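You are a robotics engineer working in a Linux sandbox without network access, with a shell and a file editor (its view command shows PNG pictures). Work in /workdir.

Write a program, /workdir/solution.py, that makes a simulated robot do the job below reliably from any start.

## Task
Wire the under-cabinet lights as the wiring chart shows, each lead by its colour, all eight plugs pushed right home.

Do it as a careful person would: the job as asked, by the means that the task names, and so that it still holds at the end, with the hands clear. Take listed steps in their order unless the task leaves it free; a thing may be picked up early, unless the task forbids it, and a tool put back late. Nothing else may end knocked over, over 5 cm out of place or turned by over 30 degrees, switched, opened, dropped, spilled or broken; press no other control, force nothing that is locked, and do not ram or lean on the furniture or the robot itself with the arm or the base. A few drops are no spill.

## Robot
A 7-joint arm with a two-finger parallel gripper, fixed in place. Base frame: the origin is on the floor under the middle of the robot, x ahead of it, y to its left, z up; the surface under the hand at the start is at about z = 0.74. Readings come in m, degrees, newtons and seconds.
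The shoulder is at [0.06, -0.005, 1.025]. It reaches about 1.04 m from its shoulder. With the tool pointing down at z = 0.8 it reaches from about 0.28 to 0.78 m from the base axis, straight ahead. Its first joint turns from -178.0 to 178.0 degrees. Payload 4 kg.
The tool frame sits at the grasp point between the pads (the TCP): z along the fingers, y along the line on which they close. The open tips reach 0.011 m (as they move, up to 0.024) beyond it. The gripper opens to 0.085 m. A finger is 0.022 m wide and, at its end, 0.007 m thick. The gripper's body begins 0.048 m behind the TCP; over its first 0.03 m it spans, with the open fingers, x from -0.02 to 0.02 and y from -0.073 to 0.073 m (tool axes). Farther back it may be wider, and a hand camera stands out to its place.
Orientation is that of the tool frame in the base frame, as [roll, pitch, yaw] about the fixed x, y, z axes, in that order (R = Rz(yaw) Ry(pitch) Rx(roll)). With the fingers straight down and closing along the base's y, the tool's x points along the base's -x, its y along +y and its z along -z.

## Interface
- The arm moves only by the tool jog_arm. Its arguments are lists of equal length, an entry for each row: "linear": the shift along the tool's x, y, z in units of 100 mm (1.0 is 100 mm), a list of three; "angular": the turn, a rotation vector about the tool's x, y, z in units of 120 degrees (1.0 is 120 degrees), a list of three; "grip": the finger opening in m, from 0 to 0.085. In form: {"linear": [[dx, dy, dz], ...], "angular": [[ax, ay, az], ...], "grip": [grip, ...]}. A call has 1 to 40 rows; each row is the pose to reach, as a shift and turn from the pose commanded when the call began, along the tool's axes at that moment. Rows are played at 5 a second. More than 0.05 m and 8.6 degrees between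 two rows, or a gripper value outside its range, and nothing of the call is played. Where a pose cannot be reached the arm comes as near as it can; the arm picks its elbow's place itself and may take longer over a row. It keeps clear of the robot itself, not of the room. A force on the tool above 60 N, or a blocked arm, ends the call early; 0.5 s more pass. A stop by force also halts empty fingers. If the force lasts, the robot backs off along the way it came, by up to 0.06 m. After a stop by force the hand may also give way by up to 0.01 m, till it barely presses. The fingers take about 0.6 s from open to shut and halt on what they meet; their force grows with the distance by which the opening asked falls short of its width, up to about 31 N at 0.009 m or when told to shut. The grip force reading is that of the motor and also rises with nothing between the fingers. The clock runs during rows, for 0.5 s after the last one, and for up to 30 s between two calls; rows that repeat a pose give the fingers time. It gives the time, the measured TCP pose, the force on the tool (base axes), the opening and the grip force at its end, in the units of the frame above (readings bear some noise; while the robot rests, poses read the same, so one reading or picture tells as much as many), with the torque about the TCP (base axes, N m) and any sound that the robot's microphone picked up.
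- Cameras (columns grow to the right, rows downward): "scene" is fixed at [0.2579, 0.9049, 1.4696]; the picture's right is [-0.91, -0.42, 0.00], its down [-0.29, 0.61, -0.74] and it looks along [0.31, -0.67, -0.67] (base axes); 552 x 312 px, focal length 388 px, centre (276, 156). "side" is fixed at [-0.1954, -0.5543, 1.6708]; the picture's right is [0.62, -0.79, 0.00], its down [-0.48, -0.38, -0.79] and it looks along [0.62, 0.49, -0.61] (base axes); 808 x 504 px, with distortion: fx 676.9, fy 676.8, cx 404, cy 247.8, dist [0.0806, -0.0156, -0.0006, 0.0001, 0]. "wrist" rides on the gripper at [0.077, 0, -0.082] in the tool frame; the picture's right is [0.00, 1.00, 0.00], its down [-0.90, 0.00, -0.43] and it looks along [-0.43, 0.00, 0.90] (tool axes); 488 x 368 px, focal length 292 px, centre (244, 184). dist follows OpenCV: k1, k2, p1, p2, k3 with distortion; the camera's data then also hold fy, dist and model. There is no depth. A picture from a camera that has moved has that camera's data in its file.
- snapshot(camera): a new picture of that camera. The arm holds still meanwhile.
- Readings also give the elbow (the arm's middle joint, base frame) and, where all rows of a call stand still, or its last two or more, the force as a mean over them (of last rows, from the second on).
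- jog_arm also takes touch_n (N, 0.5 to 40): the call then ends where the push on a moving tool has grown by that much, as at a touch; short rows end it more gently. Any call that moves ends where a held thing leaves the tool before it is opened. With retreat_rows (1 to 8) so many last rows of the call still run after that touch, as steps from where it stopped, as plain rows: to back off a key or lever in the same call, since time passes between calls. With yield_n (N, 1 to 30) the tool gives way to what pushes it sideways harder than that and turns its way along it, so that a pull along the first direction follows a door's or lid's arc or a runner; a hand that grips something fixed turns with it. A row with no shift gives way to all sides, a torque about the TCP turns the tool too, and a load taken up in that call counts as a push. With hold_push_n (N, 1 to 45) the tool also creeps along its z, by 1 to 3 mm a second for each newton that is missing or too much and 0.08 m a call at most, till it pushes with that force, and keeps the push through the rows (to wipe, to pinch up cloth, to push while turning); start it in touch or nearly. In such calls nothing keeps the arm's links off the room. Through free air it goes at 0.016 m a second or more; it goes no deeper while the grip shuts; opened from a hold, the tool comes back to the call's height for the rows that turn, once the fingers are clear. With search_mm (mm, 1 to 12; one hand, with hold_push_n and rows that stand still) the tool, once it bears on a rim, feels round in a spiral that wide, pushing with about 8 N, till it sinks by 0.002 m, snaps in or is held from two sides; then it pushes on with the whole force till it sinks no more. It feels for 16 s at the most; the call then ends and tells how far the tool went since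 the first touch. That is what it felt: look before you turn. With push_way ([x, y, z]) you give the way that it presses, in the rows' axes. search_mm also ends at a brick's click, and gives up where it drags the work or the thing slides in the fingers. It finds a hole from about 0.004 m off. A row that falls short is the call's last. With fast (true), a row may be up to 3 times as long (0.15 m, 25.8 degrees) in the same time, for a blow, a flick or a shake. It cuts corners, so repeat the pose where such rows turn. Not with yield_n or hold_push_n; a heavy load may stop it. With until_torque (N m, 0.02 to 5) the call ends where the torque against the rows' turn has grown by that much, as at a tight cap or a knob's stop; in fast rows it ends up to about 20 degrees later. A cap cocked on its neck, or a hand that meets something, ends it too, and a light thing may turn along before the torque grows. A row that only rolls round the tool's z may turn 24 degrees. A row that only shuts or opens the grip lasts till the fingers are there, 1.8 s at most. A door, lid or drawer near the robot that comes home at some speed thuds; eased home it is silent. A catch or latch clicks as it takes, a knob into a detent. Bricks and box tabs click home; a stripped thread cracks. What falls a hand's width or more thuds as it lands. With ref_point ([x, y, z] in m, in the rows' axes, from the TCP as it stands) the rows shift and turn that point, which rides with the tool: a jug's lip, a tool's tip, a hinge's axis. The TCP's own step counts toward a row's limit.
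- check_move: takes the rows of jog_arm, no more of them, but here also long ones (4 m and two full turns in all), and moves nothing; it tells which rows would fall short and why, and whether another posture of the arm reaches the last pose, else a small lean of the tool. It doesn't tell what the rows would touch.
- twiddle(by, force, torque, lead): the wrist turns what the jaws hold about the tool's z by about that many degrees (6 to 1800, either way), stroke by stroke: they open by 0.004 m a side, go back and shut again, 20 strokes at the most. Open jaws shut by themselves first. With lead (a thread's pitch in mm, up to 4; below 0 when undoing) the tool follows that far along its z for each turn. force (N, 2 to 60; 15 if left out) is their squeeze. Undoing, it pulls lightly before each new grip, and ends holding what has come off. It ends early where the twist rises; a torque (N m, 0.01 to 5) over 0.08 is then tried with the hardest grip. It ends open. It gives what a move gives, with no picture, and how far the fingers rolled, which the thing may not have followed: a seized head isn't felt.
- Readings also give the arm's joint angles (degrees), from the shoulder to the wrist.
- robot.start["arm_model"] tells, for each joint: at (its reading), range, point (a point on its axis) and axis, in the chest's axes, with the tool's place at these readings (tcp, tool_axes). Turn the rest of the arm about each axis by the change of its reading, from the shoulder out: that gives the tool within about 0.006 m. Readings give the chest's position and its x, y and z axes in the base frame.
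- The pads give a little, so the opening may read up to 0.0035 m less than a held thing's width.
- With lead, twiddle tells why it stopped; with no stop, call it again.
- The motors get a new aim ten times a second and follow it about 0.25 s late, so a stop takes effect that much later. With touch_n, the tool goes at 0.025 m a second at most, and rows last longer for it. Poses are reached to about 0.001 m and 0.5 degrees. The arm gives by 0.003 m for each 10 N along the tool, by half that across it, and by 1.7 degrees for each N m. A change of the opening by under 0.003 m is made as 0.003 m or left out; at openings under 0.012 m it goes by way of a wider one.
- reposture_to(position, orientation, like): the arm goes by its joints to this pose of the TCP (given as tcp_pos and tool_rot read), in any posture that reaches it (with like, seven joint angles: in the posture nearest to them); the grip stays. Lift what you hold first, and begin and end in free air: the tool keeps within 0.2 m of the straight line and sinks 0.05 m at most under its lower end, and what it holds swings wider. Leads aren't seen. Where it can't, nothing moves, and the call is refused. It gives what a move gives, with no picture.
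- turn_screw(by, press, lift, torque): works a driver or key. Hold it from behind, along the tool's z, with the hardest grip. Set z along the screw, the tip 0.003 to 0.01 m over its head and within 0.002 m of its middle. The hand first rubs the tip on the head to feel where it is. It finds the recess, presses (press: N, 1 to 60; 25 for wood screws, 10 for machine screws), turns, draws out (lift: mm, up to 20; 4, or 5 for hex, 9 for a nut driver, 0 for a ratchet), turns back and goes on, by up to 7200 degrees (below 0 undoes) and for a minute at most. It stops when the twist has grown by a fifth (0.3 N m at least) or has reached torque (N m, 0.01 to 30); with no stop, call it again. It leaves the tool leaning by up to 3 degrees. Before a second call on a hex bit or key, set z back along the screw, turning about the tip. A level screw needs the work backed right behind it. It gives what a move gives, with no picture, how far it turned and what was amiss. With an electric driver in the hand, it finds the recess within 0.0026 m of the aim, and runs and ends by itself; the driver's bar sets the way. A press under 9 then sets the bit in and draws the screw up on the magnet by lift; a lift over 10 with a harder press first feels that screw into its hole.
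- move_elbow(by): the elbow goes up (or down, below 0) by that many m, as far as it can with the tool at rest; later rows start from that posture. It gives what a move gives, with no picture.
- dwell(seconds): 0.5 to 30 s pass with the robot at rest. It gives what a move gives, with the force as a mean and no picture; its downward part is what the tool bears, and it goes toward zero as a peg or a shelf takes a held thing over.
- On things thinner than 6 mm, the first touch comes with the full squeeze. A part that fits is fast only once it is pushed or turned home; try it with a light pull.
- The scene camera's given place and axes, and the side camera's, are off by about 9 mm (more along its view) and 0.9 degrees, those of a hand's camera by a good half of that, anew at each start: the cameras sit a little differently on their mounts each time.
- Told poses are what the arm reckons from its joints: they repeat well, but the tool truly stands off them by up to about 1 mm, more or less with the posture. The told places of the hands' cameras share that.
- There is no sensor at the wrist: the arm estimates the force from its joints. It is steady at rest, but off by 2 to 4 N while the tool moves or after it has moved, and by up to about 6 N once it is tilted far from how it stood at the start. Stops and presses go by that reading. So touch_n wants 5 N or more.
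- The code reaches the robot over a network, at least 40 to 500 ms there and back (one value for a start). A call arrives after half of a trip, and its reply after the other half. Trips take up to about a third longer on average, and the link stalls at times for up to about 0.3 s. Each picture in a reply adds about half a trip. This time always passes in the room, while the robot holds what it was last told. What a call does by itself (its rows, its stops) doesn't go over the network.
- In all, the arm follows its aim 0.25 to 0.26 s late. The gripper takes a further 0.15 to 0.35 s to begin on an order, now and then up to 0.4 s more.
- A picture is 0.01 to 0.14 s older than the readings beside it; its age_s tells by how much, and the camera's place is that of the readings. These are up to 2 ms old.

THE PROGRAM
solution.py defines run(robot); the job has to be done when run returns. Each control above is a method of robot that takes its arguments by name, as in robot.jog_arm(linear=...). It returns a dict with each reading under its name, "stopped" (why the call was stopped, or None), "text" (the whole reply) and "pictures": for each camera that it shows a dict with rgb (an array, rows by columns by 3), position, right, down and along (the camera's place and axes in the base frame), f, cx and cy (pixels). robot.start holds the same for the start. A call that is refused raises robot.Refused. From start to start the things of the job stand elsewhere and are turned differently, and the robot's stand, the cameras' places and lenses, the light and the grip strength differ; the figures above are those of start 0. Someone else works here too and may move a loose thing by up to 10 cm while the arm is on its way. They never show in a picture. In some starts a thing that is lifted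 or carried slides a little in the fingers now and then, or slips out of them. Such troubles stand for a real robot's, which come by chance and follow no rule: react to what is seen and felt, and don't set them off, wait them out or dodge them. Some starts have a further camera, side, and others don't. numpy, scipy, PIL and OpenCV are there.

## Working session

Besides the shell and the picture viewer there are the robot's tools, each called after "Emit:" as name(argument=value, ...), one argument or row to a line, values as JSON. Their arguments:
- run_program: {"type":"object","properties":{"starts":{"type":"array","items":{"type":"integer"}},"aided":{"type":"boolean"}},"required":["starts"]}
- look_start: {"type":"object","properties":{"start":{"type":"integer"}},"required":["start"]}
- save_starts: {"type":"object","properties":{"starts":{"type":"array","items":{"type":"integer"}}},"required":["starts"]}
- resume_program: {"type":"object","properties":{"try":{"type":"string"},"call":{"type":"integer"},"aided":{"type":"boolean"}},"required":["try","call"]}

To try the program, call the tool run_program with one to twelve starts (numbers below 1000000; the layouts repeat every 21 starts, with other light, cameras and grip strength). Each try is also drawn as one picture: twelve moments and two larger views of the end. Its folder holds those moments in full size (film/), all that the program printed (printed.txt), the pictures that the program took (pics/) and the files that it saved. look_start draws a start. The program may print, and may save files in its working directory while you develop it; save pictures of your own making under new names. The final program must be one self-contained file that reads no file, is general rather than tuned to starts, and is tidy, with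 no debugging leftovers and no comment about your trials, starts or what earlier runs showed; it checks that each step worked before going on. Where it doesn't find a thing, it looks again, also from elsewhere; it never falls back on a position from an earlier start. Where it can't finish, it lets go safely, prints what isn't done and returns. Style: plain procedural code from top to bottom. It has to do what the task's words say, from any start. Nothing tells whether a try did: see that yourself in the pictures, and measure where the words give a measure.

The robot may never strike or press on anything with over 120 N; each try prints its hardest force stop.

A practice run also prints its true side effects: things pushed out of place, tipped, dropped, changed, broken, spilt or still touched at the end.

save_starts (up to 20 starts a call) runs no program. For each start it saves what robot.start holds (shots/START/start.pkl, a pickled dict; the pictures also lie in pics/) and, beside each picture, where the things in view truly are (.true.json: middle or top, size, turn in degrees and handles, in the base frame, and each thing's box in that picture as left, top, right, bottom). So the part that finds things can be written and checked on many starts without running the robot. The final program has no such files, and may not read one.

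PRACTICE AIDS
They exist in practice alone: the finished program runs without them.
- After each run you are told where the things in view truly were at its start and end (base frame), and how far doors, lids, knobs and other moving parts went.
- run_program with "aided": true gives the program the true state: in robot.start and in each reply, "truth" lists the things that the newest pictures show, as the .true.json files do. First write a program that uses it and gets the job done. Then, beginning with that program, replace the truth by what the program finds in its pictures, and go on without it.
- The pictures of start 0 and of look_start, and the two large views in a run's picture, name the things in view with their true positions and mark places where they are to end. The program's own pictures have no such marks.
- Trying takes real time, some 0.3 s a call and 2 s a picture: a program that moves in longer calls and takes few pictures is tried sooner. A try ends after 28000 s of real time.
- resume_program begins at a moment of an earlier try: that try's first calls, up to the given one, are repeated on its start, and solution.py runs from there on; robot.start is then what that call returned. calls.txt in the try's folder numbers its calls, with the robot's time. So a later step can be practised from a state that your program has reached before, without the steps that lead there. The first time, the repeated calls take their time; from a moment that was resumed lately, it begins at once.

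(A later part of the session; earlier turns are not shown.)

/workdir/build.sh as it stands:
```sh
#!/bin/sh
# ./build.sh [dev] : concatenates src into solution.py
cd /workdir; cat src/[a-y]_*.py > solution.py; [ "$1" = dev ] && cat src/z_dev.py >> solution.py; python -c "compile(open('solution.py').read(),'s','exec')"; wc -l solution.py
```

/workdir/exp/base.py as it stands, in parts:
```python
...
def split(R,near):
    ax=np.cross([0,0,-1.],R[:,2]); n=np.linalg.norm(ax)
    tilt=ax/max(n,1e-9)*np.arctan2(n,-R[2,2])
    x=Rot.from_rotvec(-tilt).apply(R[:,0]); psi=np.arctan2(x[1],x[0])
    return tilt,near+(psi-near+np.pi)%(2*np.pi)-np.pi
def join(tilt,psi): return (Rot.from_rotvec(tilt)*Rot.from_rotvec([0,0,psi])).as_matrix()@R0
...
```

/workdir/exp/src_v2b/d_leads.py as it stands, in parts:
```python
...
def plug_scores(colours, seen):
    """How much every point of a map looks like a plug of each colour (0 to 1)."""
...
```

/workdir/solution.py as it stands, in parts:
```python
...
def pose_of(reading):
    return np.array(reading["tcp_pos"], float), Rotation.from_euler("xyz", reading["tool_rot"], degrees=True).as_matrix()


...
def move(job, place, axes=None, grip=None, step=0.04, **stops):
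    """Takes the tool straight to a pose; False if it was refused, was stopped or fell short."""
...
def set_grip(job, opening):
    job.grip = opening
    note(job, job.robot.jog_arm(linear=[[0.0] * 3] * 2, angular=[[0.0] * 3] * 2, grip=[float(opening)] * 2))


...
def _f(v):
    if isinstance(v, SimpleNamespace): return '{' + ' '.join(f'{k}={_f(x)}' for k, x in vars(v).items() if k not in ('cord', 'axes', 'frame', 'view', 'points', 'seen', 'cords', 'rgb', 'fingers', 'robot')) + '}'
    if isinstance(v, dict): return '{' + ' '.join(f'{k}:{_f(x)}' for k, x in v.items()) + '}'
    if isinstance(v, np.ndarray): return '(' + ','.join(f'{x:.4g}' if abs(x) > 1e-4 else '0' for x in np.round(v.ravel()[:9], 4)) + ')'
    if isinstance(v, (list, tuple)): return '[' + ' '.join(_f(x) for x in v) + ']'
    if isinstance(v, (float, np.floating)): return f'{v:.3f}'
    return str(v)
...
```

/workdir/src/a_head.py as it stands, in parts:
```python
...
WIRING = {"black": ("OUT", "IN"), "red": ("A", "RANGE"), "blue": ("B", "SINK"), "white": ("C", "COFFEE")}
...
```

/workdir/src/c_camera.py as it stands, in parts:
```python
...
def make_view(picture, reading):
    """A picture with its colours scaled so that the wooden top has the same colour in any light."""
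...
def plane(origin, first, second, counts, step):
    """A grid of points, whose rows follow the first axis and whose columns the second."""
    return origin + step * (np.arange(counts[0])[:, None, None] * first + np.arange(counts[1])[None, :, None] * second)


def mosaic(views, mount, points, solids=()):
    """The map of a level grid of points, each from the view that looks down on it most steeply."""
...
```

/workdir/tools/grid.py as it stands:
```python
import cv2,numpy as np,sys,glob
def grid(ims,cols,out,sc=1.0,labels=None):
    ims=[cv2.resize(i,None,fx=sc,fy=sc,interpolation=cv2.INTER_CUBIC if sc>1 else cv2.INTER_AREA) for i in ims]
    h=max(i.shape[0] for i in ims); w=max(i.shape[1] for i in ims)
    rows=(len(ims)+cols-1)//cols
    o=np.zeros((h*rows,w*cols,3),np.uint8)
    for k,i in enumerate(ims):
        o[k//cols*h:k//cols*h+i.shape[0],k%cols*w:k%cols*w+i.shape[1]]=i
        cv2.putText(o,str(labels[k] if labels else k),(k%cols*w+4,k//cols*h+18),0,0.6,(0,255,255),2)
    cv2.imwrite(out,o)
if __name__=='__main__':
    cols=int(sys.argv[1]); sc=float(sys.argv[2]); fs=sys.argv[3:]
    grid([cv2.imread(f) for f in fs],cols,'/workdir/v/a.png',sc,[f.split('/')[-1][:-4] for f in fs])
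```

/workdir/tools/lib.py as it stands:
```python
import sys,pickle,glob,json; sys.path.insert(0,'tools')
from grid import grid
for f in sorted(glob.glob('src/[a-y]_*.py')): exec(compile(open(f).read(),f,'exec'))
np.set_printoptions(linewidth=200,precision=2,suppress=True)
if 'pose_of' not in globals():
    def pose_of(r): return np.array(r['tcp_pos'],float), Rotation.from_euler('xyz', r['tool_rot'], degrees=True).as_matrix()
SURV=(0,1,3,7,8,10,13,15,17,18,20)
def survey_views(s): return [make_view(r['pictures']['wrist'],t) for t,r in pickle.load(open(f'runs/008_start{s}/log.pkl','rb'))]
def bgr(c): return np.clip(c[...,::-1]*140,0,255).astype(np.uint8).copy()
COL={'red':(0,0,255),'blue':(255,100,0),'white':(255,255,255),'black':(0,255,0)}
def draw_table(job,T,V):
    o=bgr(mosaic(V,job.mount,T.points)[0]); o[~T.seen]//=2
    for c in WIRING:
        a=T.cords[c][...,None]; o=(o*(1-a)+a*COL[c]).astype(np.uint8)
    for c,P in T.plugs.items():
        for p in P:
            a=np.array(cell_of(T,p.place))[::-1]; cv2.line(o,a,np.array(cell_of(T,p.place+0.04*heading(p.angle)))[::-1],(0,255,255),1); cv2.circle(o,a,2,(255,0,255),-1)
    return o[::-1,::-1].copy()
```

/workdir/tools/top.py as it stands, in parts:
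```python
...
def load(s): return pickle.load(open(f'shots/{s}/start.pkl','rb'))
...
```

Emit:
run_program(
  starts=[62,63,65,67,68,69,71,72,74,76],
  aided=true,
)

```text
start 62: the program ran to its end; ended at 551 s after 343 calls; force stops 0; side effects: none; picture: runs/038_start62/film.png
truly, at the start (base frame, m): black lead middle [0.649, 0.178, 0.744]; black plug middle [0.638, 0.37, 0.747], turned -15.0 degrees; black plug middle [0.661, -0.014, 0.749], turned -177.0 degrees; red lead middle [0.673, -0.028, 0.743]; red plug middle [0.692, 0.224, 0.747], turned -118.0 degrees; red plug middle [0.654, -0.279, 0.747], turned -141.0 degrees; blue lead middle [0.73, 0.192, 0.743]; blue plug middle [0.732, 0.485, 0.747], turned -87.0 degrees; blue plug middle [0.727, -0.101, 0.747], turned -116.0 degrees; white lead middle [0.653, 0.071, 0.744]; white plug middle [0.681, 0.332, 0.747], turned -180.0 degrees; white plug middle [0.632, -0.191, 0.747], turned -85.0 degrees
truly, at the end (base frame, m): black lead middle [0.407, 0.309, 0.757]; black plug middle [0.504, 0.228, 0.774], turned -154.0 degrees; black plug middle [0.505, 0.375, 0.774], turned -31.0 degrees; red lead middle [0.384, 0.046, 0.757]; red plug middle [0.504, 0.176, 0.774], turned 90.0 degrees; red plug middle [0.505, -0.075, 0.774], turned 56.0 degrees; blue lead middle [0.384, 0.315, 0.754]; blue plug middle [0.505, 0.505, 0.774], turned -175.0 degrees; blue plug middle [0.505, 0.124, 0.774], turned 55.0 degrees; white lead middle [0.383, -0.063, 0.753]; white plug middle [0.505, 0.072, 0.774], turned 100.0 degrees; white plug middle [0.504, -0.205, 0.774], turned 10.0 degrees
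All eight plugs are home.
['red', 'red', 'red'] real 625s

start 63: the program ran to its end; ended at 667 s after 392 calls; force stops 0; side effects: none; picture: runs/038_start63/film.png
truly, at the start (base frame, m): black lead middle [0.642, 0.416, 0.743]; black plug middle [0.647, 0.609, 0.747], turned -96.0 degrees; black plug middle [0.638, 0.224, 0.747], turned -121.0 degrees; red lead middle [0.693, 0.03, 0.743]; red plug middle [0.687, 0.282, 0.747], turned 124.0 degrees; red plug middle [0.699, -0.223, 0.747], turned -132.0 degrees; blue lead middle [0.756, 0.213, 0.743]; blue plug middle [0.799, 0.502, 0.747], turned -137.0 degrees; blue plug middle [0.71, -0.076, 0.75], turned -4.0 degrees; white lead middle [0.749, 0.125, 0.744]; white plug middle [0.74, 0.387, 0.747], turned -98.0 degrees; white plug middle [0.757, -0.136, 0.747], turned -37.0 degrees
truly, at the end (base frame, m): black lead middle [0.448, 0.408, 0.761]; black plug middle [0.504, 0.425, 0.775], turned -90.0 degrees; black plug middle [0.505, 0.278, 0.774], turned 73.0 degrees; red lead middle [0.384, 0.108, 0.755]; red plug middle [0.505, -0.025, 0.774], turned -50.0 degrees; red plug middle [0.504, 0.226, 0.774], turned 27.0 degrees; blue lead middle [0.383, 0.364, 0.754]; blue plug middle [0.504, 0.555, 0.774], turned -90.0 degrees; blue plug middle [0.504, 0.174, 0.774], turned -95.0 degrees; white lead middle [0.382, -0.013, 0.753]; white plug middle [0.505, 0.122, 0.774], turned -5.0 degrees; white plug middle [0.504, -0.155, 0.774], turned -140.0 degrees
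All eight plugs are home.
['black', 'white', 'white', 'blue', None] real 783s

start 65: the program ran to its end; ended at 887 s after 459 calls; force stops 0; side effects: none; picture: runs/038_start65/film.png
truly, at the start (base frame, m): black lead middle [0.585, 0.359, 0.745]; black plug middle [0.624, 0.545, 0.747], turned -129.0 degrees; black plug middle [0.566, 0.168, 0.747], turned -96.0 degrees; red lead middle [0.634, 0.061, 0.743]; red plug middle [0.629, 0.314, 0.747], turned 110.0 degrees; red plug middle [0.62, -0.191, 0.747], turned 87.0 degrees; blue lead middle [0.6, 0.391, 0.743]; blue plug middle [0.596, 0.683, 0.747], turned -63.0 degrees; blue plug middle [0.605, 0.099, 0.747], turned -130.0 degrees; white lead middle [0.705, 0.113, 0.743]; white plug middle [0.703, 0.376, 0.747], turned -86.0 degrees; white plug middle [0.706, -0.149, 0.747], turned -92.0 degrees
truly, at the end (base frame, m): black lead middle [0.356, 0.408, 0.757]; black plug middle [0.454, 0.475, 0.774], turned -120.0 degrees; black plug middle [0.455, 0.328, 0.774], turned 76.0 degrees; red lead middle [0.334, 0.148, 0.755]; red plug middle [0.455, 0.276, 0.774], turned 180.0 degrees; red plug middle [0.455, 0.025, 0.774], turned -90.0 degrees; blue lead middle [0.333, 0.421, 0.757]; blue plug middle [0.455, 0.224, 0.774], turned 90.0 degrees; blue plug middle [0.455, 0.605, 0.774], turned 35.0 degrees; white lead middle [0.332, 0.045, 0.758]; white plug middle [0.454, -0.105, 0.775], turned 90.0 degrees; white plug middle [0.455, 0.172, 0.774], turned 92.0 degrees
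All eight plugs are home.
['red', 'black', 'black', 'black', 'black', 'black', 'black', 'black'] real 911s

start 67: the program ran to its end; ended at 561 s after 316 calls; force stops 0; side effects: none; picture: runs/038_start67/film.png
truly, at the start (base frame, m): black lead middle [0.597, 0.333, 0.743]; black plug middle [0.591, 0.526, 0.747], turned -94.0 degrees; black plug middle [0.601, 0.141, 0.747], turned -140.0 degrees; red lead middle [0.578, 0.113, 0.743]; red plug middle [0.577, 0.366, 0.747], turned -106.0 degrees; red plug middle [0.58, -0.14, 0.747], turned -122.0 degrees; blue lead middle [0.646, 0.261, 0.744]; blue plug middle [0.626, 0.546, 0.747], turned -99.0 degrees; blue plug middle [0.666, -0.024, 0.747], turned -69.0 degrees; white lead middle [0.658, 0.233, 0.743]; white plug middle [0.71, 0.491, 0.747], turned 89.0 degrees; white plug middle [0.604, -0.025, 0.747], turned 84.0 degrees
truly, at the end (base frame, m): black lead middle [0.356, 0.408, 0.756]; black plug middle [0.455, 0.475, 0.774], turned 36.0 degrees; black plug middle [0.453, 0.328, 0.773], turned 176.0 degrees; red lead middle [0.335, 0.155, 0.752]; red plug middle [0.454, 0.276, 0.773], turned -4.0 degrees; red plug middle [0.454, 0.025, 0.773], turned -179.0 degrees; blue lead middle [0.334, 0.415, 0.753]; blue plug middle [0.454, 0.605, 0.775], turned -176.0 degrees; blue plug middle [0.454, 0.224, 0.773], turned -166.0 degrees; white lead middle [0.333, 0.042, 0.754]; white plug middle [0.455, -0.105, 0.774], turned -178.0 degrees; white plug middle [0.455, 0.172, 0.774], turned -175.0 degrees
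All eight plugs are home.
['blue', 'blue', 'blue'] real 609s

start 68: the program ran to its end; ended at 711 s after 346 calls; force stops 0; side effects: none; picture: runs/038_start68/film.png
truly, at the start (base frame, m): black lead middle [0.617, 0.338, 0.743]; black plug middle [0.635, 0.53, 0.747], turned -114.0 degrees; black plug middle [0.583, 0.15, 0.747], turned -119.0 degrees; red lead middle [0.62, 0.036, 0.744]; red plug middle [0.631, 0.288, 0.749], turned 1.0 degrees; red plug middle [0.597, -0.216, 0.747], turned 158.0 degrees; blue lead middle [0.645, 0.332, 0.743]; blue plug middle [0.699, 0.62, 0.747], turned -117.0 degrees; blue plug middle [0.591, 0.045, 0.747], turned -86.0 degrees; white lead middle [0.715, 0.015, 0.743]; white plug middle [0.707, 0.278, 0.747], turned -84.0 degrees; white plug middle [0.724, -0.248, 0.747], turned -90.0 degrees
truly, at the end (base frame, m): black lead middle [0.356, 0.308, 0.757]; black plug middle [0.455, 0.375, 0.774], turned -172.0 degrees; black plug middle [0.454, 0.228, 0.774], turned -39.0 degrees; red lead middle [0.335, 0.055, 0.753]; red plug middle [0.455, 0.176, 0.774], turned 15.0 degrees; red plug middle [0.455, -0.075, 0.774], turned -165.0 degrees; blue lead middle [0.334, 0.315, 0.752]; blue plug middle [0.454, 0.505, 0.773], turned -1.0 degrees; blue plug middle [0.455, 0.124, 0.774], turned -122.0 degrees; white lead middle [0.333, -0.059, 0.754]; white plug middle [0.455, 0.072, 0.773], turned -12.0 degrees; white plug middle [0.454, -0.205, 0.774], turned -68.0 degrees
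All eight plugs are home.
['black', 'blue', 'white', 'blue'] real 724s

start 69: the program ran to its end; ended at 1052 s after 567 calls; force stops 0; side effects: none; picture: runs/038_start69/film.png
truly, at the start (base frame, m): black lead middle [0.627, 0.437, 0.743]; black plug middle [0.597, 0.627, 0.747], turned -86.0 degrees; black plug middle [0.669, 0.249, 0.747], turned -114.0 degrees; red lead middle [0.578, 0.233, 0.743]; red plug middle [0.565, 0.483, 0.747], turned -100.0 degrees; red plug middle [0.604, -0.017, 0.747], turned -113.0 degrees; blue lead middle [0.607, 0.417, 0.743]; blue plug middle [0.56, 0.706, 0.747], turned -91.0 degrees; blue plug middle [0.663, 0.13, 0.747], turned -97.0 degrees; white lead middle [0.625, 0.113, 0.743]; white plug middle [0.593, 0.373, 0.747], turned 3.0 degrees; white plug middle [0.665, -0.145, 0.747], turned -99.0 degrees; wiring chart middle [0.847, 0.268, 0.873], turned -91.0 degrees
truly, at the end (base frame, m): black lead middle [0.354, 0.396, 0.762]; black plug middle [0.455, 0.328, 0.774], turned 90.0 degrees; black plug middle [0.451, 0.475, 0.775], turned 92.0 degrees; red lead middle [0.334, 0.155, 0.754]; red plug middle [0.455, 0.276, 0.774], turned -125.0 degrees; red plug middle [0.453, 0.025, 0.774], turned 146.0 degrees; blue lead middle [0.359, 0.558, 0.767]; blue plug middle [0.505, 0.543, 0.801], turned -67.0 degrees; blue plug middle [0.238, 0.648, 0.618], turned -72.0 degrees; white lead middle [0.333, 0.024, 0.757]; white plug middle [0.454, -0.105, 0.774], turned -164.0 degrees; white plug middle [0.455, 0.172, 0.774], turned -121.0 degrees
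Not done: no plug is home in SINK, B.
['blue', 'white', 'black', 'blue', None, None, None, None, None, None, None, None] real 934s

start 71: the program ran to its end; ended at 710 s after 383 calls; force stops 0; side effects: none; picture: runs/038_start71/film.png
truly, at the start (base frame, m): black lead middle [0.601, 0.461, 0.745]; black plug middle [0.627, 0.652, 0.747], turned 48.0 degrees; black plug middle [0.546, 0.279, 0.748], turned -116.0 degrees; red lead middle [0.618, 0.2, 0.743]; red plug middle [0.573, 0.449, 0.747], turned 117.0 degrees; red plug middle [0.663, -0.048, 0.747], turned 111.0 degrees; blue lead middle [0.568, 0.318, 0.743]; blue plug middle [0.56, 0.61, 0.747], turned 86.0 degrees; blue plug middle [0.577, 0.025, 0.747], turned 174.0 degrees; white lead middle [0.67, 0.122, 0.743]; white plug middle [0.705, 0.382, 0.747], turned -113.0 degrees; white plug middle [0.637, -0.139, 0.747], turned -165.0 degrees
truly, at the end (base frame, m): black lead middle [0.356, 0.454, 0.757]; black plug middle [0.454, 0.378, 0.773], turned 3.0 degrees; black plug middle [0.455, 0.525, 0.774], turned 90.0 degrees; red lead middle [0.333, 0.201, 0.756]; red plug middle [0.454, 0.326, 0.773], turned -90.0 degrees; red plug middle [0.454, 0.075, 0.774], turned -154.0 degrees; blue lead middle [0.335, 0.464, 0.753]; blue plug middle [0.455, 0.655, 0.774], turned 86.0 degrees; blue plug middle [0.455, 0.274, 0.774], turned -162.0 degrees; white lead middle [0.332, 0.087, 0.754]; white plug middle [0.455, 0.222, 0.773], turned 9.0 degrees; white plug middle [0.455, -0.055, 0.774], turned 164.0 degrees
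All eight plugs are home.
['red', 'red', 'red', 'red', 'black', 'black'] real 737s

start 72: the program ran to its end; ended at 648 s after 333 calls; force stops 0; side effects: none; picture: runs/038_start72/film.png
truly, at the start (base frame, m): black lead middle [0.608, 0.394, 0.743]; black plug middle [0.627, 0.586, 0.747], turned -106.0 degrees; black plug middle [0.577, 0.204, 0.747], turned -137.0 degrees; red lead middle [0.647, 0.205, 0.743]; red plug middle [0.625, 0.456, 0.747], turned -88.0 degrees; red plug middle [0.669, -0.046, 0.747], turned -140.0 degrees; blue lead middle [0.653, 0.382, 0.744]; blue plug middle [0.7, 0.671, 0.747], turned 67.0 degrees; blue plug middle [0.587, 0.099, 0.747], turned -120.0 degrees; white lead middle [0.697, 0.097, 0.743]; white plug middle [0.716, 0.359, 0.747], turned -93.0 degrees; white plug middle [0.677, -0.165, 0.747], turned -105.0 degrees
truly, at the end (base frame, m): black lead middle [0.355, 0.4, 0.76]; black plug middle [0.455, 0.328, 0.774], turned 90.0 degrees; black plug middle [0.455, 0.475, 0.774], turned 90.0 degrees; red lead middle [0.336, 0.162, 0.753]; red plug middle [0.454, 0.276, 0.773], turned 0.0 degrees; red plug middle [0.454, 0.025, 0.773], turned -178.0 degrees; blue lead middle [0.337, 0.41, 0.755]; blue plug middle [0.455, 0.605, 0.774], turned 90.0 degrees; blue plug middle [0.455, 0.224, 0.774], turned 90.0 degrees; white lead middle [0.332, 0.044, 0.755]; white plug middle [0.455, -0.105, 0.774], turned 90.0 degrees; white plug middle [0.454, 0.172, 0.773], turned 172.0 degrees
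All eight plugs are home.
['black', 'blue', 'red'] real 682s

start 74: the program ran to its end; ended at 520 s after 311 calls; force stops 0; side effects: none; picture: runs/038_start74/film.png
truly, at the start (base frame, m): black lead middle [0.581, 0.363, 0.743]; black plug middle [0.561, 0.555, 0.747], turned -93.0 degrees; black plug middle [0.6, 0.172, 0.747], turned -119.0 degrees; red lead middle [0.609, 0.049, 0.743]; red plug middle [0.579, 0.3, 0.747], turned -125.0 degrees; red plug middle [0.639, -0.202, 0.747], turned 136.0 degrees; blue lead middle [0.635, 0.266, 0.744]; blue plug middle [0.673, 0.556, 0.747], turned -107.0 degrees; blue plug middle [0.596, -0.024, 0.748], turned -96.0 degrees; white lead middle [0.684, 0.152, 0.743]; white plug middle [0.708, 0.414, 0.747], turned -91.0 degrees; white plug middle [0.66, -0.11, 0.747], turned -97.0 degrees
truly, at the end (base frame, m): black lead middle [0.356, 0.409, 0.758]; black plug middle [0.454, 0.328, 0.775], turned 180.0 degrees; black plug middle [0.454, 0.475, 0.774], turned 49.0 degrees; red lead middle [0.334, 0.159, 0.757]; red plug middle [0.455, 0.025, 0.774], turned 90.0 degrees; red plug middle [0.455, 0.276, 0.774], turned 166.0 degrees; blue lead middle [0.334, 0.416, 0.753]; blue plug middle [0.453, 0.605, 0.774], turned -128.0 degrees; blue plug middle [0.455, 0.224, 0.774], turned 70.0 degrees; white lead middle [0.332, 0.033, 0.755]; white plug middle [0.455, 0.172, 0.774], turned -90.0 degrees; white plug middle [0.454, -0.105, 0.774], turned 136.0 degrees; wiring chart middle [0.849, 0.149, 0.873], turned -92.0 degrees
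All eight plugs are home.
['black', 'black', 'black'] real 574s

start 76: the program ran to its end; ended at 620 s after 360 calls; force stops 0; side effects: none; picture: runs/038_start76/film.png
truly, at the start (base frame, m): black lead middle [0.614, 0.41, 0.745]; black plug middle [0.602, 0.602, 0.747], turned -15.0 degrees; black plug middle [0.637, 0.219, 0.748], turned -78.0 degrees; red lead middle [0.641, 0.145, 0.744]; red plug middle [0.735, 0.353, 0.748], turned -145.0 degrees; red plug middle [0.632, -0.103, 0.747], turned 143.0 degrees; blue lead middle [0.656, 0.416, 0.743]; blue plug middle [0.637, 0.707, 0.747], turned -90.0 degrees; blue plug middle [0.673, 0.124, 0.748], turned -88.0 degrees; white lead middle [0.657, 0.209, 0.743]; white plug middle [0.617, 0.467, 0.747], turned 172.0 degrees; white plug middle [0.701, -0.048, 0.747], turned -57.0 degrees
truly, at the end (base frame, m): black lead middle [0.357, 0.411, 0.758]; black plug middle [0.454, 0.328, 0.775], turned 177.0 degrees; black plug middle [0.455, 0.475, 0.774], turned 174.0 degrees; red lead middle [0.334, 0.15, 0.755]; red plug middle [0.455, 0.276, 0.774], turned -90.0 degrees; red plug middle [0.455, 0.025, 0.774], turned -142.0 degrees; blue lead middle [0.334, 0.411, 0.755]; blue plug middle [0.455, 0.605, 0.774], turned -90.0 degrees; blue plug middle [0.455, 0.224, 0.774], turned 71.0 degrees; white lead middle [0.332, 0.046, 0.757]; white plug middle [0.454, -0.105, 0.775], turned 90.0 degrees; white plug middle [0.454, 0.172, 0.774], turned 103.0 degrees
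All eight plugs are home.
['red', 'black', 'red', 'red'] real 673s
```

```bash
cd /workdir; cat > tools/t12.py <<'E'
import sys,pickle,re,numpy as np
# aided runs: true depth of each plug after its snap, beside the push's last rows
for r in sys.argv[1:]:
    L=pickle.load(open(f'{r}/log.pkl','rb')); job=pickle.load(open(f'{r}/job.pkl','rb')); face=min((0.47,0.52),key=lambda f:abs(f-job['face']))
    lines=open(f'{r}/log.txt').read().split('\n'); sock=None
    for i,l in enumerate(lines):
        if l.startswith('> push_home'): sock=l.split()[-1]
        if 'heard: snap' in l:
            n=int(l.split()[0][1:]); y=job['sockets'][sock][1]; hist=[]
            for t,p,k in L:
                for x in p.get('truth') or []:
                    if k>n and 'plug' in x['name'] and abs(x['centre'][1]-y)<0.006 and abs(x['centre'][2]-0.774)<0.004 and abs(x['centre'][0]-face+0.016)<0.008:
                        d=round((face-0.015-x['centre'][0])*1000)
                        if not hist or hist[-1]!=d: hist.append(d)
            rows=[re.search(r'\(([-\d.]+),.*?F\(([-\d.e]+),([-\d.e]+),([-\d.e]+)\)',m).groups() for m in lines[i-1:i+4] if m.startswith('  #') and ' F(' in m]
            print(r[-2:],f'{sock:6}',hist,' '.join(f'{(float(a)-job["face"])*1000:.1f}/{float(b):.0f}' for a,b,c,d in rows))
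E
python tools/t12.py runs/038_start69 runs/038_start67 runs/038_start74 runs/038_start62
```

```text
69 RANGE  [2] -23.8/-12 -20.2/-14 -20.5/-2
69 A      [0] -27.8/-20 -23.4/-21 -23.7/-2
69 IN     [0] -26.1/-32 -16.3/-23 -16.7/-2
69 OUT    [3, 4] -20.6/-28 -16.1/-27 -16.9/-3
69 COFFEE [1] -24.2/-14 -19.6/-16 -19.4/-3
69 C      [0] -22.4/-20 -18.3/-22 -18.6/-3
67 RANGE  [1] -24.5/-11 -20.5/-12 -20.8/-1
67 A      [1] -23.1/-18 -19.0/-21 -19.4/-2
67 IN     [1, 2] -20.5/-34 -12.2/-31 -13.0/-1
67 OUT    [0] -23.1/-16 -18.9/-18 -19.2/-1
67 B      [1] -23.8/-10 -19.7/-13 -20.0/0
67 SINK   [1] -24.3/-14 -20.4/-17 -20.7/1
67 C      [0] -22.8/-10 -19.6/-13 -19.8/-2
67 COFFEE [0] -23.4/-12 -19.6/-13 -19.8/-3
74 OUT    [1] -24.2/-8 -20.3/-12 -20.3/-2
74 IN     [1] -23.2/-8 -19.4/-11 -19.5/-1
74 COFFEE [1] -23.6/-10 -19.1/-11 -19.4/-1
74 C      [0] -24.4/-12 -20.1/-12 -20.3/-0
74 B      [0] -23.6/-9 -18.7/-12 -18.9/-2
74 SINK   [2] -27.6/-7 -24.1/-9 -24.3/1
74 A      [0] -23.1/-17 -18.7/-21 -18.9/-2
74 RANGE  [0] -23.9/-9 -19.7/-11 -19.9/-1
62 COFFEE [1] -24.2/-10 -19.6/-12 -19.8/-1
62 C      [0] -22.7/-8 -18.7/-13 -18.9/-4
62 IN     [1] -23.0/-11 -18.9/-13 -19.1/-1
62 OUT    [0] -22.7/-17 -18.5/-16 -18.8/-3
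62 A      [1] -23.9/-12 -20.0/-11 -20.2/0
62 RANGE  [0] -22.1/-11 -18.1/-11 -18.3/-0
62 A      [1] -23.8/-10 -19.6/-12 -19.8/1
62 B      [0] -21.4/-6 -19.4/-12 -19.6/-1
62 SINK   [0] -24.1/-18 -19.4/-18 -19.6/-1
```

```bash
cd /workdir && awk '/> push_home.* OUT/{n=1} n{print; c++} c>22{exit}' runs/038_start69/log.txt | cut -c1-150; awk '/> push_home.* SINK/{n=1} n{print; c++} c>12{exit}' runs/038_start74/log.txt | cut -c1-150; python - <<'E'
import pickle
L=pickle.load(open('runs/038_start69/log.pkl','rb'))
for i,(t,p,k) in enumerate(L):
    for x in p.get('truth') or []:
        if 'black plug' in x['name'] and abs(x['centre'][1]-0.475)<0.004 and abs(x['centre'][0]-0.452)<0.005: last=(i,k,x)
print(last)
E
```

```text
> push_home {pitch=0.140 opening=0.026 place=(0.3873,0.5248,0.7659) offset=(-0.0047,0,0.0176) bite=0.005 cost=0.000} OUT
  #231 t423/435 (0.4284,0.4745,0.7928) F(0.5,-1.9,0.9) o14.8 J(53,51,-5,77,14,49,-65) 
  #232 t424/438 (0.4357,0.4752,0.7934) F(0.4,-1.5,-0.7) o14.8 J(52,52,-6,75,14,50,-64) 
  #233 t425/443 (0.4434,0.475,0.7931) F(-6.8,-3.8,2.2) o14.8 J(51,52,-6,73,14,51,-63) 
  #234 t426/446 (0.4451,0.4752,0.7934) F(-11.5,-6,3.2) o14.8 J(51,53,-6,73,14,52,-62) 
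  #235 t428/448 (0.4466,0.4752,0.7935) F(-16.1,-7.4,4.1) o14.8 J(51,53,-6,72,14,52,-62) 
  #236 t428/451 (0.4476,0.4751,0.7935) F(-22,-8.2,6.2) o14.8 J(50,53,-6,71,13,53,-61) 
  #237 t430/452 (0.4481,0.4752,0.7937) F(-28.4,-11,8.6) o14.8 J(50,54,-7,70,13,54,-61) 
  #238 t431/455 (0.4526,0.4751,0.7922) F(-27.1,-9.8,4.9) o15.3 J(50,54,-7,70,13,54,-60) heard: snap
  #239 t432/459 (0.4518,0.4753,0.7915) F(-3.2,-2.3,-2.4) o15.3 J(50,53,-6,72,14,52,-62) 
< push home
< push_home True
  #240 t434/463 (0.4535,0.4756,0.7937) F(-0.5,-1.9,-0.9) o25.6 J(51,53,-6,72,14,51,-62) 
  #241 t435/466 (0.4529,0.4748,0.8493) F(0.4,0.3,-0.7) o26.0 J(50,49,-6,70,13,58,-60) 
< wire_plug True
  #242 t436/467 (0.4534,0.4755,0.9403) F(0.6,-1,-0.5) o85.3 J(50,43,-6,62,12,70,-58) 
  #243 t439/468 (0.3135,0.6105,0.9936) F(1.2,-1.7,-0.4) o85.3 J(79,48,2,49,23,79,-82) 
  #244 pic 66
  #245 t442/471 (0.3403,0.2729,0.9946) F(-0.2,0.3,0.4) o85.3 J(61,10,2,109,22,57,-69) 
  #246 pic 67
  #247 t449/475 (0.3804,-0.1351,0.9923) F(-0.5,0.1,-0.4) o85.3 J(-30,5,2,114,-12,56,37) 
  #248 pic 68
  #249 t452/477 (0.5837,-0.0896,0.9928) F(-0.2,-1.4,-0.7) o85.3 J(-14,18,-2,101,-8,37,18) 
> push_home {pitch=0.262 opening=0.021 place=(0.4356,0.5286,0.768) offset=(-0.0083,0,0.0204) bite=0.003 cost=0.392} SINK
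  #239 t404/441 (0.4267,0.6041,0.7953) F(2.4,1.3,-1.4) o15.3 J(64,64,-2,48,17,62,-72) 
  #240 t405/443 (0.4319,0.6035,0.7962) F(0.9,0.1,-2.6) o15.3 J(63,64,-2,47,17,63,-71) 
  #241 t407/446 (0.4401,0.6046,0.7938) F(-2.6,0.1,-1.7) o15.3 J(63,65,-2,45,17,65,-70) 
  #242 t408/448 (0.4415,0.6044,0.794) F(-6.6,-1.3,-1.1) o15.3 J(62,66,-2,44,16,65,-69) 
  #243 t409/450 (0.445,0.6043,0.794) F(-9.4,-3.7,-0.6) o15.3 J(62,66,-2,43,16,66,-69) heard: snap
  #244 t410/451 (0.4448,0.6041,0.7937) F(0.9,3.2,-4.4) o15.3 J(62,65,-2,45,17,64,-69) 
< push home
< push_home True
  #245 t412/453 (0.4449,0.6041,0.7938) F(1.5,0,-1.9) o26.1 J(62,65,-2,45,17,64,-69) 
  #246 t413/454 (0.4443,0.6043,0.8515) F(1.1,-0.5,-0.1) o26.1 J(62,62,-2,42,16,70,-68) 
< wire_plug True
  #247 t414/454 (0.4443,0.6035,0.9389) F(1.8,0.2,-2.5) o85.2 J(63,59,-2,32,15,83,-64) 
(204, 567, {'name': 'black plug', 'centre': [0.451, 0.475, 0.775], 'size': [0.015, 0.015, 0.05], 'yaw': 92.0, 'tilt': 88, 'foot_top_z': [0.764, 0.785]})
```

```bash
cd /workdir; cat > exp/x7.py <<'E'

def _run(robot):
    place, axes = pose_of(robot.start)
    job = SimpleNamespace(robot=robot, reading=robot.start, place=place, axes=axes, grip=0.0)
    def rep(tag):
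        tr = robot.snapshot(camera='wrist')['truth']
        t = min((t for t in tr if 'plug' in t['name']), key=lambda t: np.linalg.norm(np.array(t['centre']) - job.place))
        print(tag, _f(job.place), _f(np.array(job.reading['force'])), f"o{job.reading['opening']*1000:.1f}", t['centre'], t['tilt'], t['foot_top_z'], 'SNAP' * ('snap' in job.reading['text']), 'POP' * ('pop' in job.reading['text']))
    start = job.place.copy(); aim = 0
    for s in (0.012,) + (0.005,) * 3 + (0.0025,) * 8:
        move(job, job.place + s * X, step=0.003); aim += s; rep('push')
        if job.place[0] - start[0] > 0.023 or job.reading['force'][0] < -45: break
    move(job, job.place - (aim - job.place[0] + start[0]) * X, step=0.006); rep('eased')
    set_grip(job, 0.022); move(job, start + 0.011 * X, axes); set_grip(job, 0.0); rep('regrip')
    for s in (0.005,) * 6:
        move(job, job.place + s * X, step=0.003); rep('push')
E
./build.sh dev; cat exp/x7.py >> solution.py; sed -n '231,234p' runs/038_start69/calls.txt | cut -c1-120
```

```text
1115 solution.py
231 422.7 s jog_arm
232 423.7 s jog_arm
233 425.4 s jog_arm
234 426.4 s jog_arm
```

Emit:
resume_program(
  try="038_start69",
  call=232,
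  aided=true,
)

```text
start 69: the program ran to its end; ended at 452 s after 42 calls; force stops 0; side effects: black led lead b is still touched; picture: runs/039_start69/film.png
truly, at the start (base frame, m): black lead middle [0.627, 0.437, 0.743]; black plug middle [0.597, 0.627, 0.747], turned -86.0 degrees; black plug middle [0.669, 0.249, 0.747], turned -114.0 degrees; red lead middle [0.578, 0.233, 0.743]; red plug middle [0.565, 0.483, 0.747], turned -100.0 degrees; red plug middle [0.604, -0.017, 0.747], turned -113.0 degrees; blue lead middle [0.607, 0.417, 0.743]; blue plug middle [0.56, 0.706, 0.747], turned -91.0 degrees; blue plug middle [0.663, 0.13, 0.747], turned -97.0 degrees; white lead middle [0.625, 0.113, 0.743]; white plug middle [0.593, 0.373, 0.747], turned 3.0 degrees; white plug middle [0.665, -0.145, 0.747], turned -99.0 degrees; wiring chart middle [0.847, 0.268, 0.873], turned -91.0 degrees
truly, at the end (base frame, m): black lead middle [0.355, 0.4, 0.76]; black plug middle [0.455, 0.328, 0.774], turned 90.0 degrees; black plug middle [0.453, 0.475, 0.775], turned 90.0 degrees; red lead middle [0.334, 0.155, 0.753]; red plug middle [0.455, 0.276, 0.774], turned -128.0 degrees; red plug middle [0.453, 0.025, 0.774], turned 135.0 degrees; blue lead middle [0.39, 0.53, 0.76]; blue plug middle [0.543, 0.573, 0.756], turned 19.0 degrees; blue plug middle [0.356, 0.722, 0.747], turned 12.0 degrees; white lead middle [0.561, 0.385, 0.752]; white plug middle [0.659, 0.382, 0.747], turned -50.0 degrees; white plug middle [0.577, 0.604, 0.747], turned 76.0 degrees; wiring chart middle [0.847, 0.268, 0.873], turned -91.0 degrees
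push (0.4435,0.4751,0.7933) (-6.8,-3.7,2.1) o14.8 [0.449, 0.475, 0.775] 88 [0.766, 0.783]  
push (0.4451,0.4752,0.7935) (-11.5,-6.1,3.7) o14.8 [0.45, 0.475, 0.775] 88 [0.766, 0.783]  
push (0.4466,0.4751,0.7931) (-16.5,-7.4,4.7) o14.8 [0.452, 0.475, 0.775] 88 [0.766, 0.783]  
push (0.4474,0.4751,0.7936) (-22,-8.2,6.5) o14.8 [0.452, 0.475, 0.775] 87 [0.766, 0.784]  
push (0.4479,0.4751,0.7936) (-25.3,-10.7,8.1) o14.8 [0.453, 0.475, 0.775] 87 [0.766, 0.784]  
push (0.4479,0.4751,0.7936) (-28.7,-11.4,9.1) o14.8 [0.453, 0.475, 0.775] 87 [0.766, 0.784]  
push (0.4481,0.4751,0.7937) (-31.2,-11.4,9.6) o14.8 [0.453, 0.475, 0.775] 87 [0.766, 0.784]  
push (0.4491,0.4749,0.7934) (-33.2,-12.8,10.2) o14.8 [0.453, 0.475, 0.775] 87 [0.766, 0.784] SNAP 
push (0.4498,0.4751,0.7925) (-34.9,-12.5,9) o14.8 [0.453, 0.475, 0.775] 88 [0.766, 0.783]  
push (0.4515,0.4755,0.7917) (-35.5,-13,8.6) o14.8 [0.453, 0.475, 0.774] 90 [0.766, 0.782]  
push (0.4533,0.4751,0.7914) (-36.2,-12.3,6.8) o15.3 [0.453, 0.475, 0.774] 91 [0.766, 0.782]  
push (0.4549,0.4752,0.791) (-37.1,-12.3,7.4) o15.3 [0.454, 0.475, 0.774] 91 [0.765, 0.782]  
eased (0.4522,0.4751,0.7898) (-4.1,-3.2,-3.3) o15.3 [0.452, 0.475, 0.773] 93 [0.764, 0.782]  
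regrip (0.4488,0.4749,0.7964) (-0.6,-3.8,0.9) o14.8 [0.452, 0.475, 0.774] 90 [0.766, 0.782]  
push (0.449,0.4749,0.7966) (-6.6,-4.9,3) o14.8 [0.452, 0.475, 0.774] 89 [0.766, 0.782]  
push (0.4492,0.4751,0.7968) (-14.5,-8.7,5.3) o14.8 [0.452, 0.475, 0.774] 89 [0.766, 0.782]  
push (0.4502,0.4751,0.7969) (-19.3,-9,6.4) o14.8 [0.452, 0.475, 0.775] 88 [0.766, 0.783]  
push (0.4506,0.4752,0.797) (-26.1,-11.9,8.4) o14.8 [0.453, 0.475, 0.775] 88 [0.766, 0.783]  
push (0.4512,0.4755,0.7971) (-33,-13.4,10.7) o14.8 [0.453, 0.475, 0.775] 87 [0.766, 0.784]  
push (0.4528,0.4754,0.7967) (-35.4,-12.9,10.9) o14.8 [0.453, 0.475, 0.775] 88 [0.766, 0.784]
```

```bash
cd /workdir && python - <<'E'
import sys,pickle; sys.path.insert(0,'tools')
from grid import *
L=pickle.load(open('runs/039_start69/log.pkl','rb')); M=pickle.load(open('runs/038_start69/log.pkl','rb'))
ims=[L[i][1]['pictures']['wrist']['rgb'][120:330,144:364,::-1].copy() for i in (0,2,7,12)]
for i in (66,67): ims.append(M[i][1]['pictures']['wrist']['rgb'][:,:,::-1].copy())
ims=[cv2.resize((255*(im/255.)**0.6).astype('uint8'),(488,368) if im.shape[0]>300 else (386,368),interpolation=cv2.INTER_CUBIC) for im in ims]
top=np.hstack(ims[:4]); bot=np.hstack(ims[4:]); bot=cv2.resize(bot,(top.shape[1],int(368*top.shape[1]/bot.shape[1])),interpolation=cv2.INTER_CUBIC)
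cv2.imwrite('v/a.png',np.vstack([top,bot]))
E
```

```text
(no output)
```

View /workdir/v/a.png

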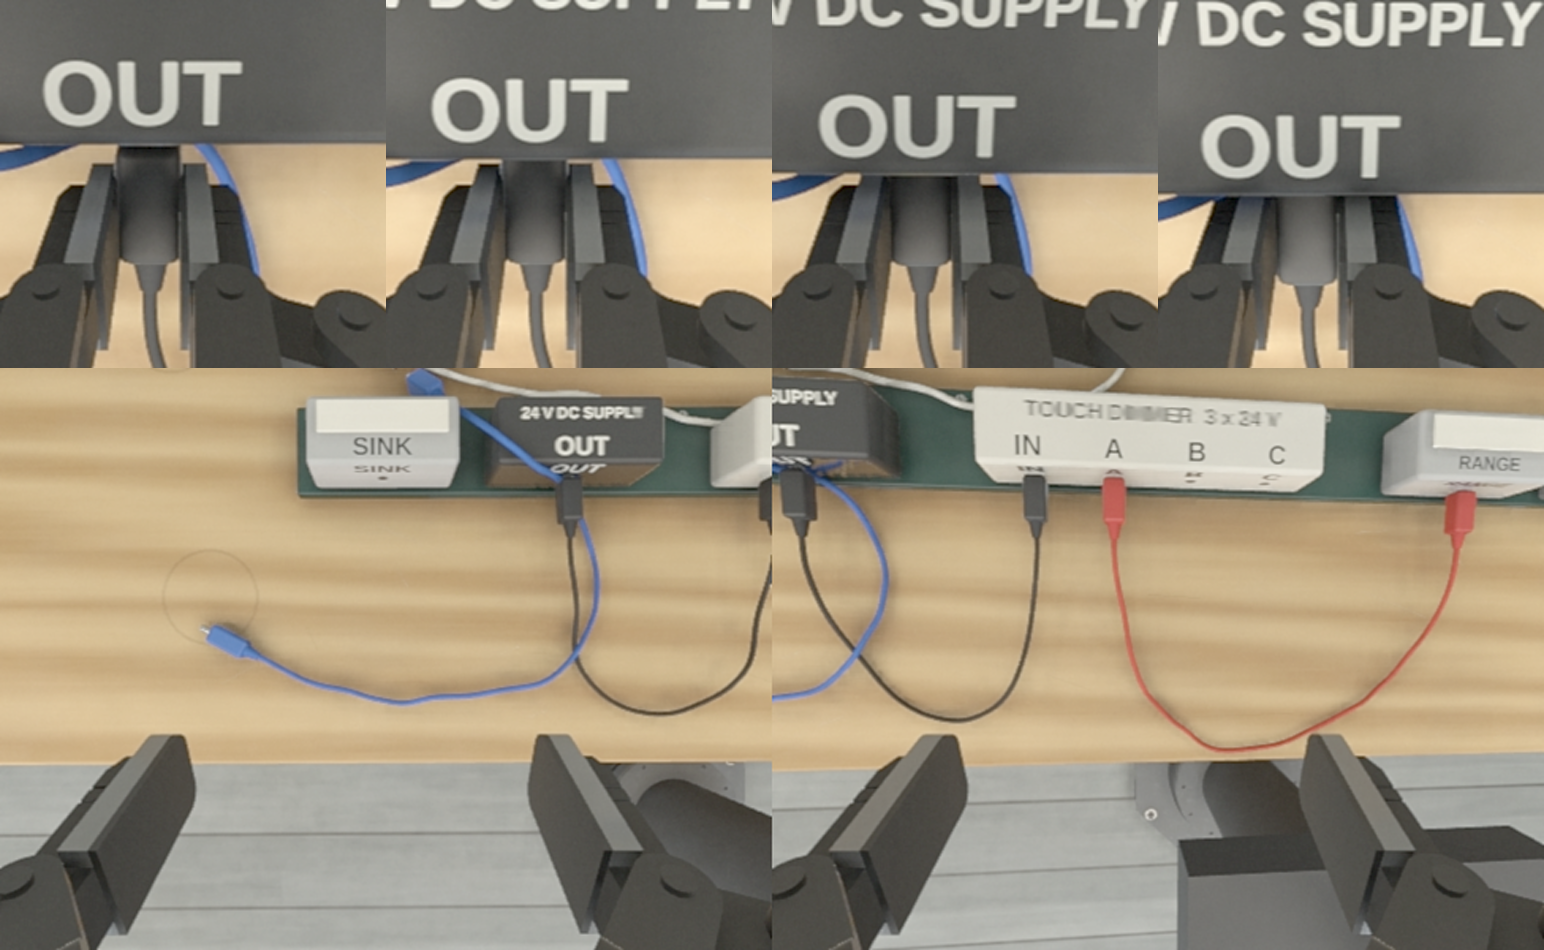

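```bash
cd /workdir; cat > tools/t13.py <<'E'
import sys; sys.path.insert(0,'tools')
from lib import *
# how far each plug's rear stands from the face in the last three views of a run (mm over 30)
for r in sys.argv[1:]:
    job=SimpleNamespace(**pickle.load(open(f'{r}/job.pkl','rb')))
    if len(job.home)<8: continue
    L=pickle.load(open(f'{r}/log.pkl','rb'))[-3:]; views=[make_view(p['pictures']['wrist'],t) for t,p,_ in L]; out=[]; face=min((0.47,0.52),key=lambda f:abs(f-job.face))
    tr=[x for t,p,_ in L for x in p.get('truth') or [] if 'plug' in x['name']]
    for colour,names in WIRING.items():
        for socket in names:
            points = plane(job.sockets[socket] + (-0.045, -0.008, 0.003), X, Y, (70, 33), 0.0005)
            body = points[plug_scores(*mosaic(views, job.mount, points))[colour].mean(1) > 0.65, 0, 0]
            t=[round((face-0.015-x['centre'][0])*1000) for x in tr if abs(x['centre'][1]-job.sockets[socket][1])<0.005][:1]
            out.append(f'{(job.sockets[socket][0]-body.min()-0.03)*1000:5.1f}'+(f'({t[0]})' if t else ''))
    print(r[5:],*out)
E
python tools/t13.py runs/037_* runs/038_* runs/020_* 2>&1 | grep -v Warn
```

```text
037_start43  -0.5  -0.5  -0.5   0.5  -0.5   0.5  -0.0   1.5
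037_start45  -0.5  -1.0  -0.5  -0.5  -0.5  -0.5  -0.0   1.0
037_start49  -0.0  -0.5  -0.5  -0.0  -0.5  -0.0  -0.0   1.0
037_start52  -1.0  -1.5  -0.5  -0.5  -0.5  -1.0   1.0   1.0
037_start54  -1.0  -0.5  -0.5  -0.0  -0.5  -1.0   0.5   1.0
037_start56  -1.0  -1.5  -1.0  -0.5  -1.0  -1.5   0.5   1.5
037_start57  -1.0  -1.0  -0.5  -0.5  -1.0  -1.0   0.5   0.5
037_start58  -1.0  -1.0  -0.5  -0.5  -1.0  -1.0   0.5   0.5
037_start59  -1.0  -2.0  -1.0  -0.0  -0.5  -1.5   2.5   1.5
037_start60  -1.0  -1.0  -0.5   0.5   1.0  -1.0   1.0   1.5
037_start61  -0.5  -0.0  -0.5   0.5  -0.5  -0.5   0.5   1.0
Traceback (most recent call last):
  File "/workdir/tools/t13.py", line 5, in <module>
    job=SimpleNamespace(**pickle.load(open(f'{r}/job.pkl','rb')))
                                      ~~~~^^^^^^^^^^^^^^^^^^^^^
FileNotFoundError: [Errno 2] No such file or directory: 'runs/037_start62/job.pkl'
```

```bash
cd /workdir && python tools/t13.py runs/038_* runs/020_* 2>&1 | grep -v Warn; python - <<'E'
import sys,pickle; sys.path.insert(0,'tools')
from grid import *
ims=[]
for r in ('037_start59','037_start60'):
    L=pickle.load(open(f'runs/{r}/log.pkl','rb'))[-3:]
    ims+=[p['pictures']['wrist']['rgb'][130:270,:,::-1].copy() for t,p,_ in L]
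cv2.imwrite('v/a.png',cv2.resize(np.vstack([np.hstack([ims[i],ims[i+3]]) for i in range(3)]),None,fx=1.6,fy=1.6,interpolation=cv2.INTER_CUBIC))
E
```

```text
038_start62  -1.5(0)  -1.0(1)   0.5(1)  -0.5(0)  -1.0(0)  -1.0(0)   1.5(0)   1.5(1)
038_start63  -0.5(1)  -0.5(0)   0.5(1)  -0.0(0)  -0.5(1)  -0.0(1)  -0.0(0)   0.5(1)
038_start65  -0.0(1)  -1.0(0)  -0.5(0)  -0.5(0)  -1.0(0)  -1.0(0)  -0.0(0)   0.5(1)
038_start67  -0.5(0)  -0.0(2)  -0.0(1)  -0.0(1)  -0.5(1)  -0.5(1)   1.0(0)   1.5(0)
038_start68  -0.5(0)  -0.5(1)  -0.5(0)  -0.0(0)  -0.5(0)  -0.0(1)   0.5(0)   1.0(1)
038_start71  -1.0(0)  -0.0(1)  -0.0(1)   0.5(1)  -0.5(0)  -1.0(0)   0.5(0)   0.5(0)
038_start72  -0.5(0)  -1.0(0)  -0.0(1)  -0.0(1)  -1.0(0)  -0.5(0)   0.5(1)   1.0(0)
038_start74  -0.0(1)  -1.5(1)  -1.0(0)  -0.0(0)  -1.0(0)   0.5(2)   0.5(0)   1.5(1)
038_start76  -1.0(0)  -1.0(1)  -1.0(0)  -0.0(0)  -1.0(0)  -1.5(0)  -0.0(1)   1.0(1)
020_start42  -1.0  -1.5  -0.5  -0.0  -0.5  -1.0   1.5   2.0
020_start44  -1.0  -0.5  -0.5   0.5   0.5  -0.5  -0.0   1.5
020_start46  -0.5  -0.5  -0.5   0.5  -1.0  -0.5   0.5   0.5
020_start47  -0.0  -0.5  -0.5  -0.0  -0.5   1.0  -0.0   1.0
020_start48  -0.5  -0.5  -0.5  -0.0  -0.5  -0.5  -0.0   1.0
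020_start50  -1.0  -1.0  -0.5  -0.5  -1.0  -1.5  -0.0  -0.0
020_start51  -1.0  -1.0  -0.5   0.5  -1.0  -0.5   0.5   1.0
020_start53  -0.0  -0.0  -0.5  -0.0  -0.5  -1.0  -0.0   1.5
```

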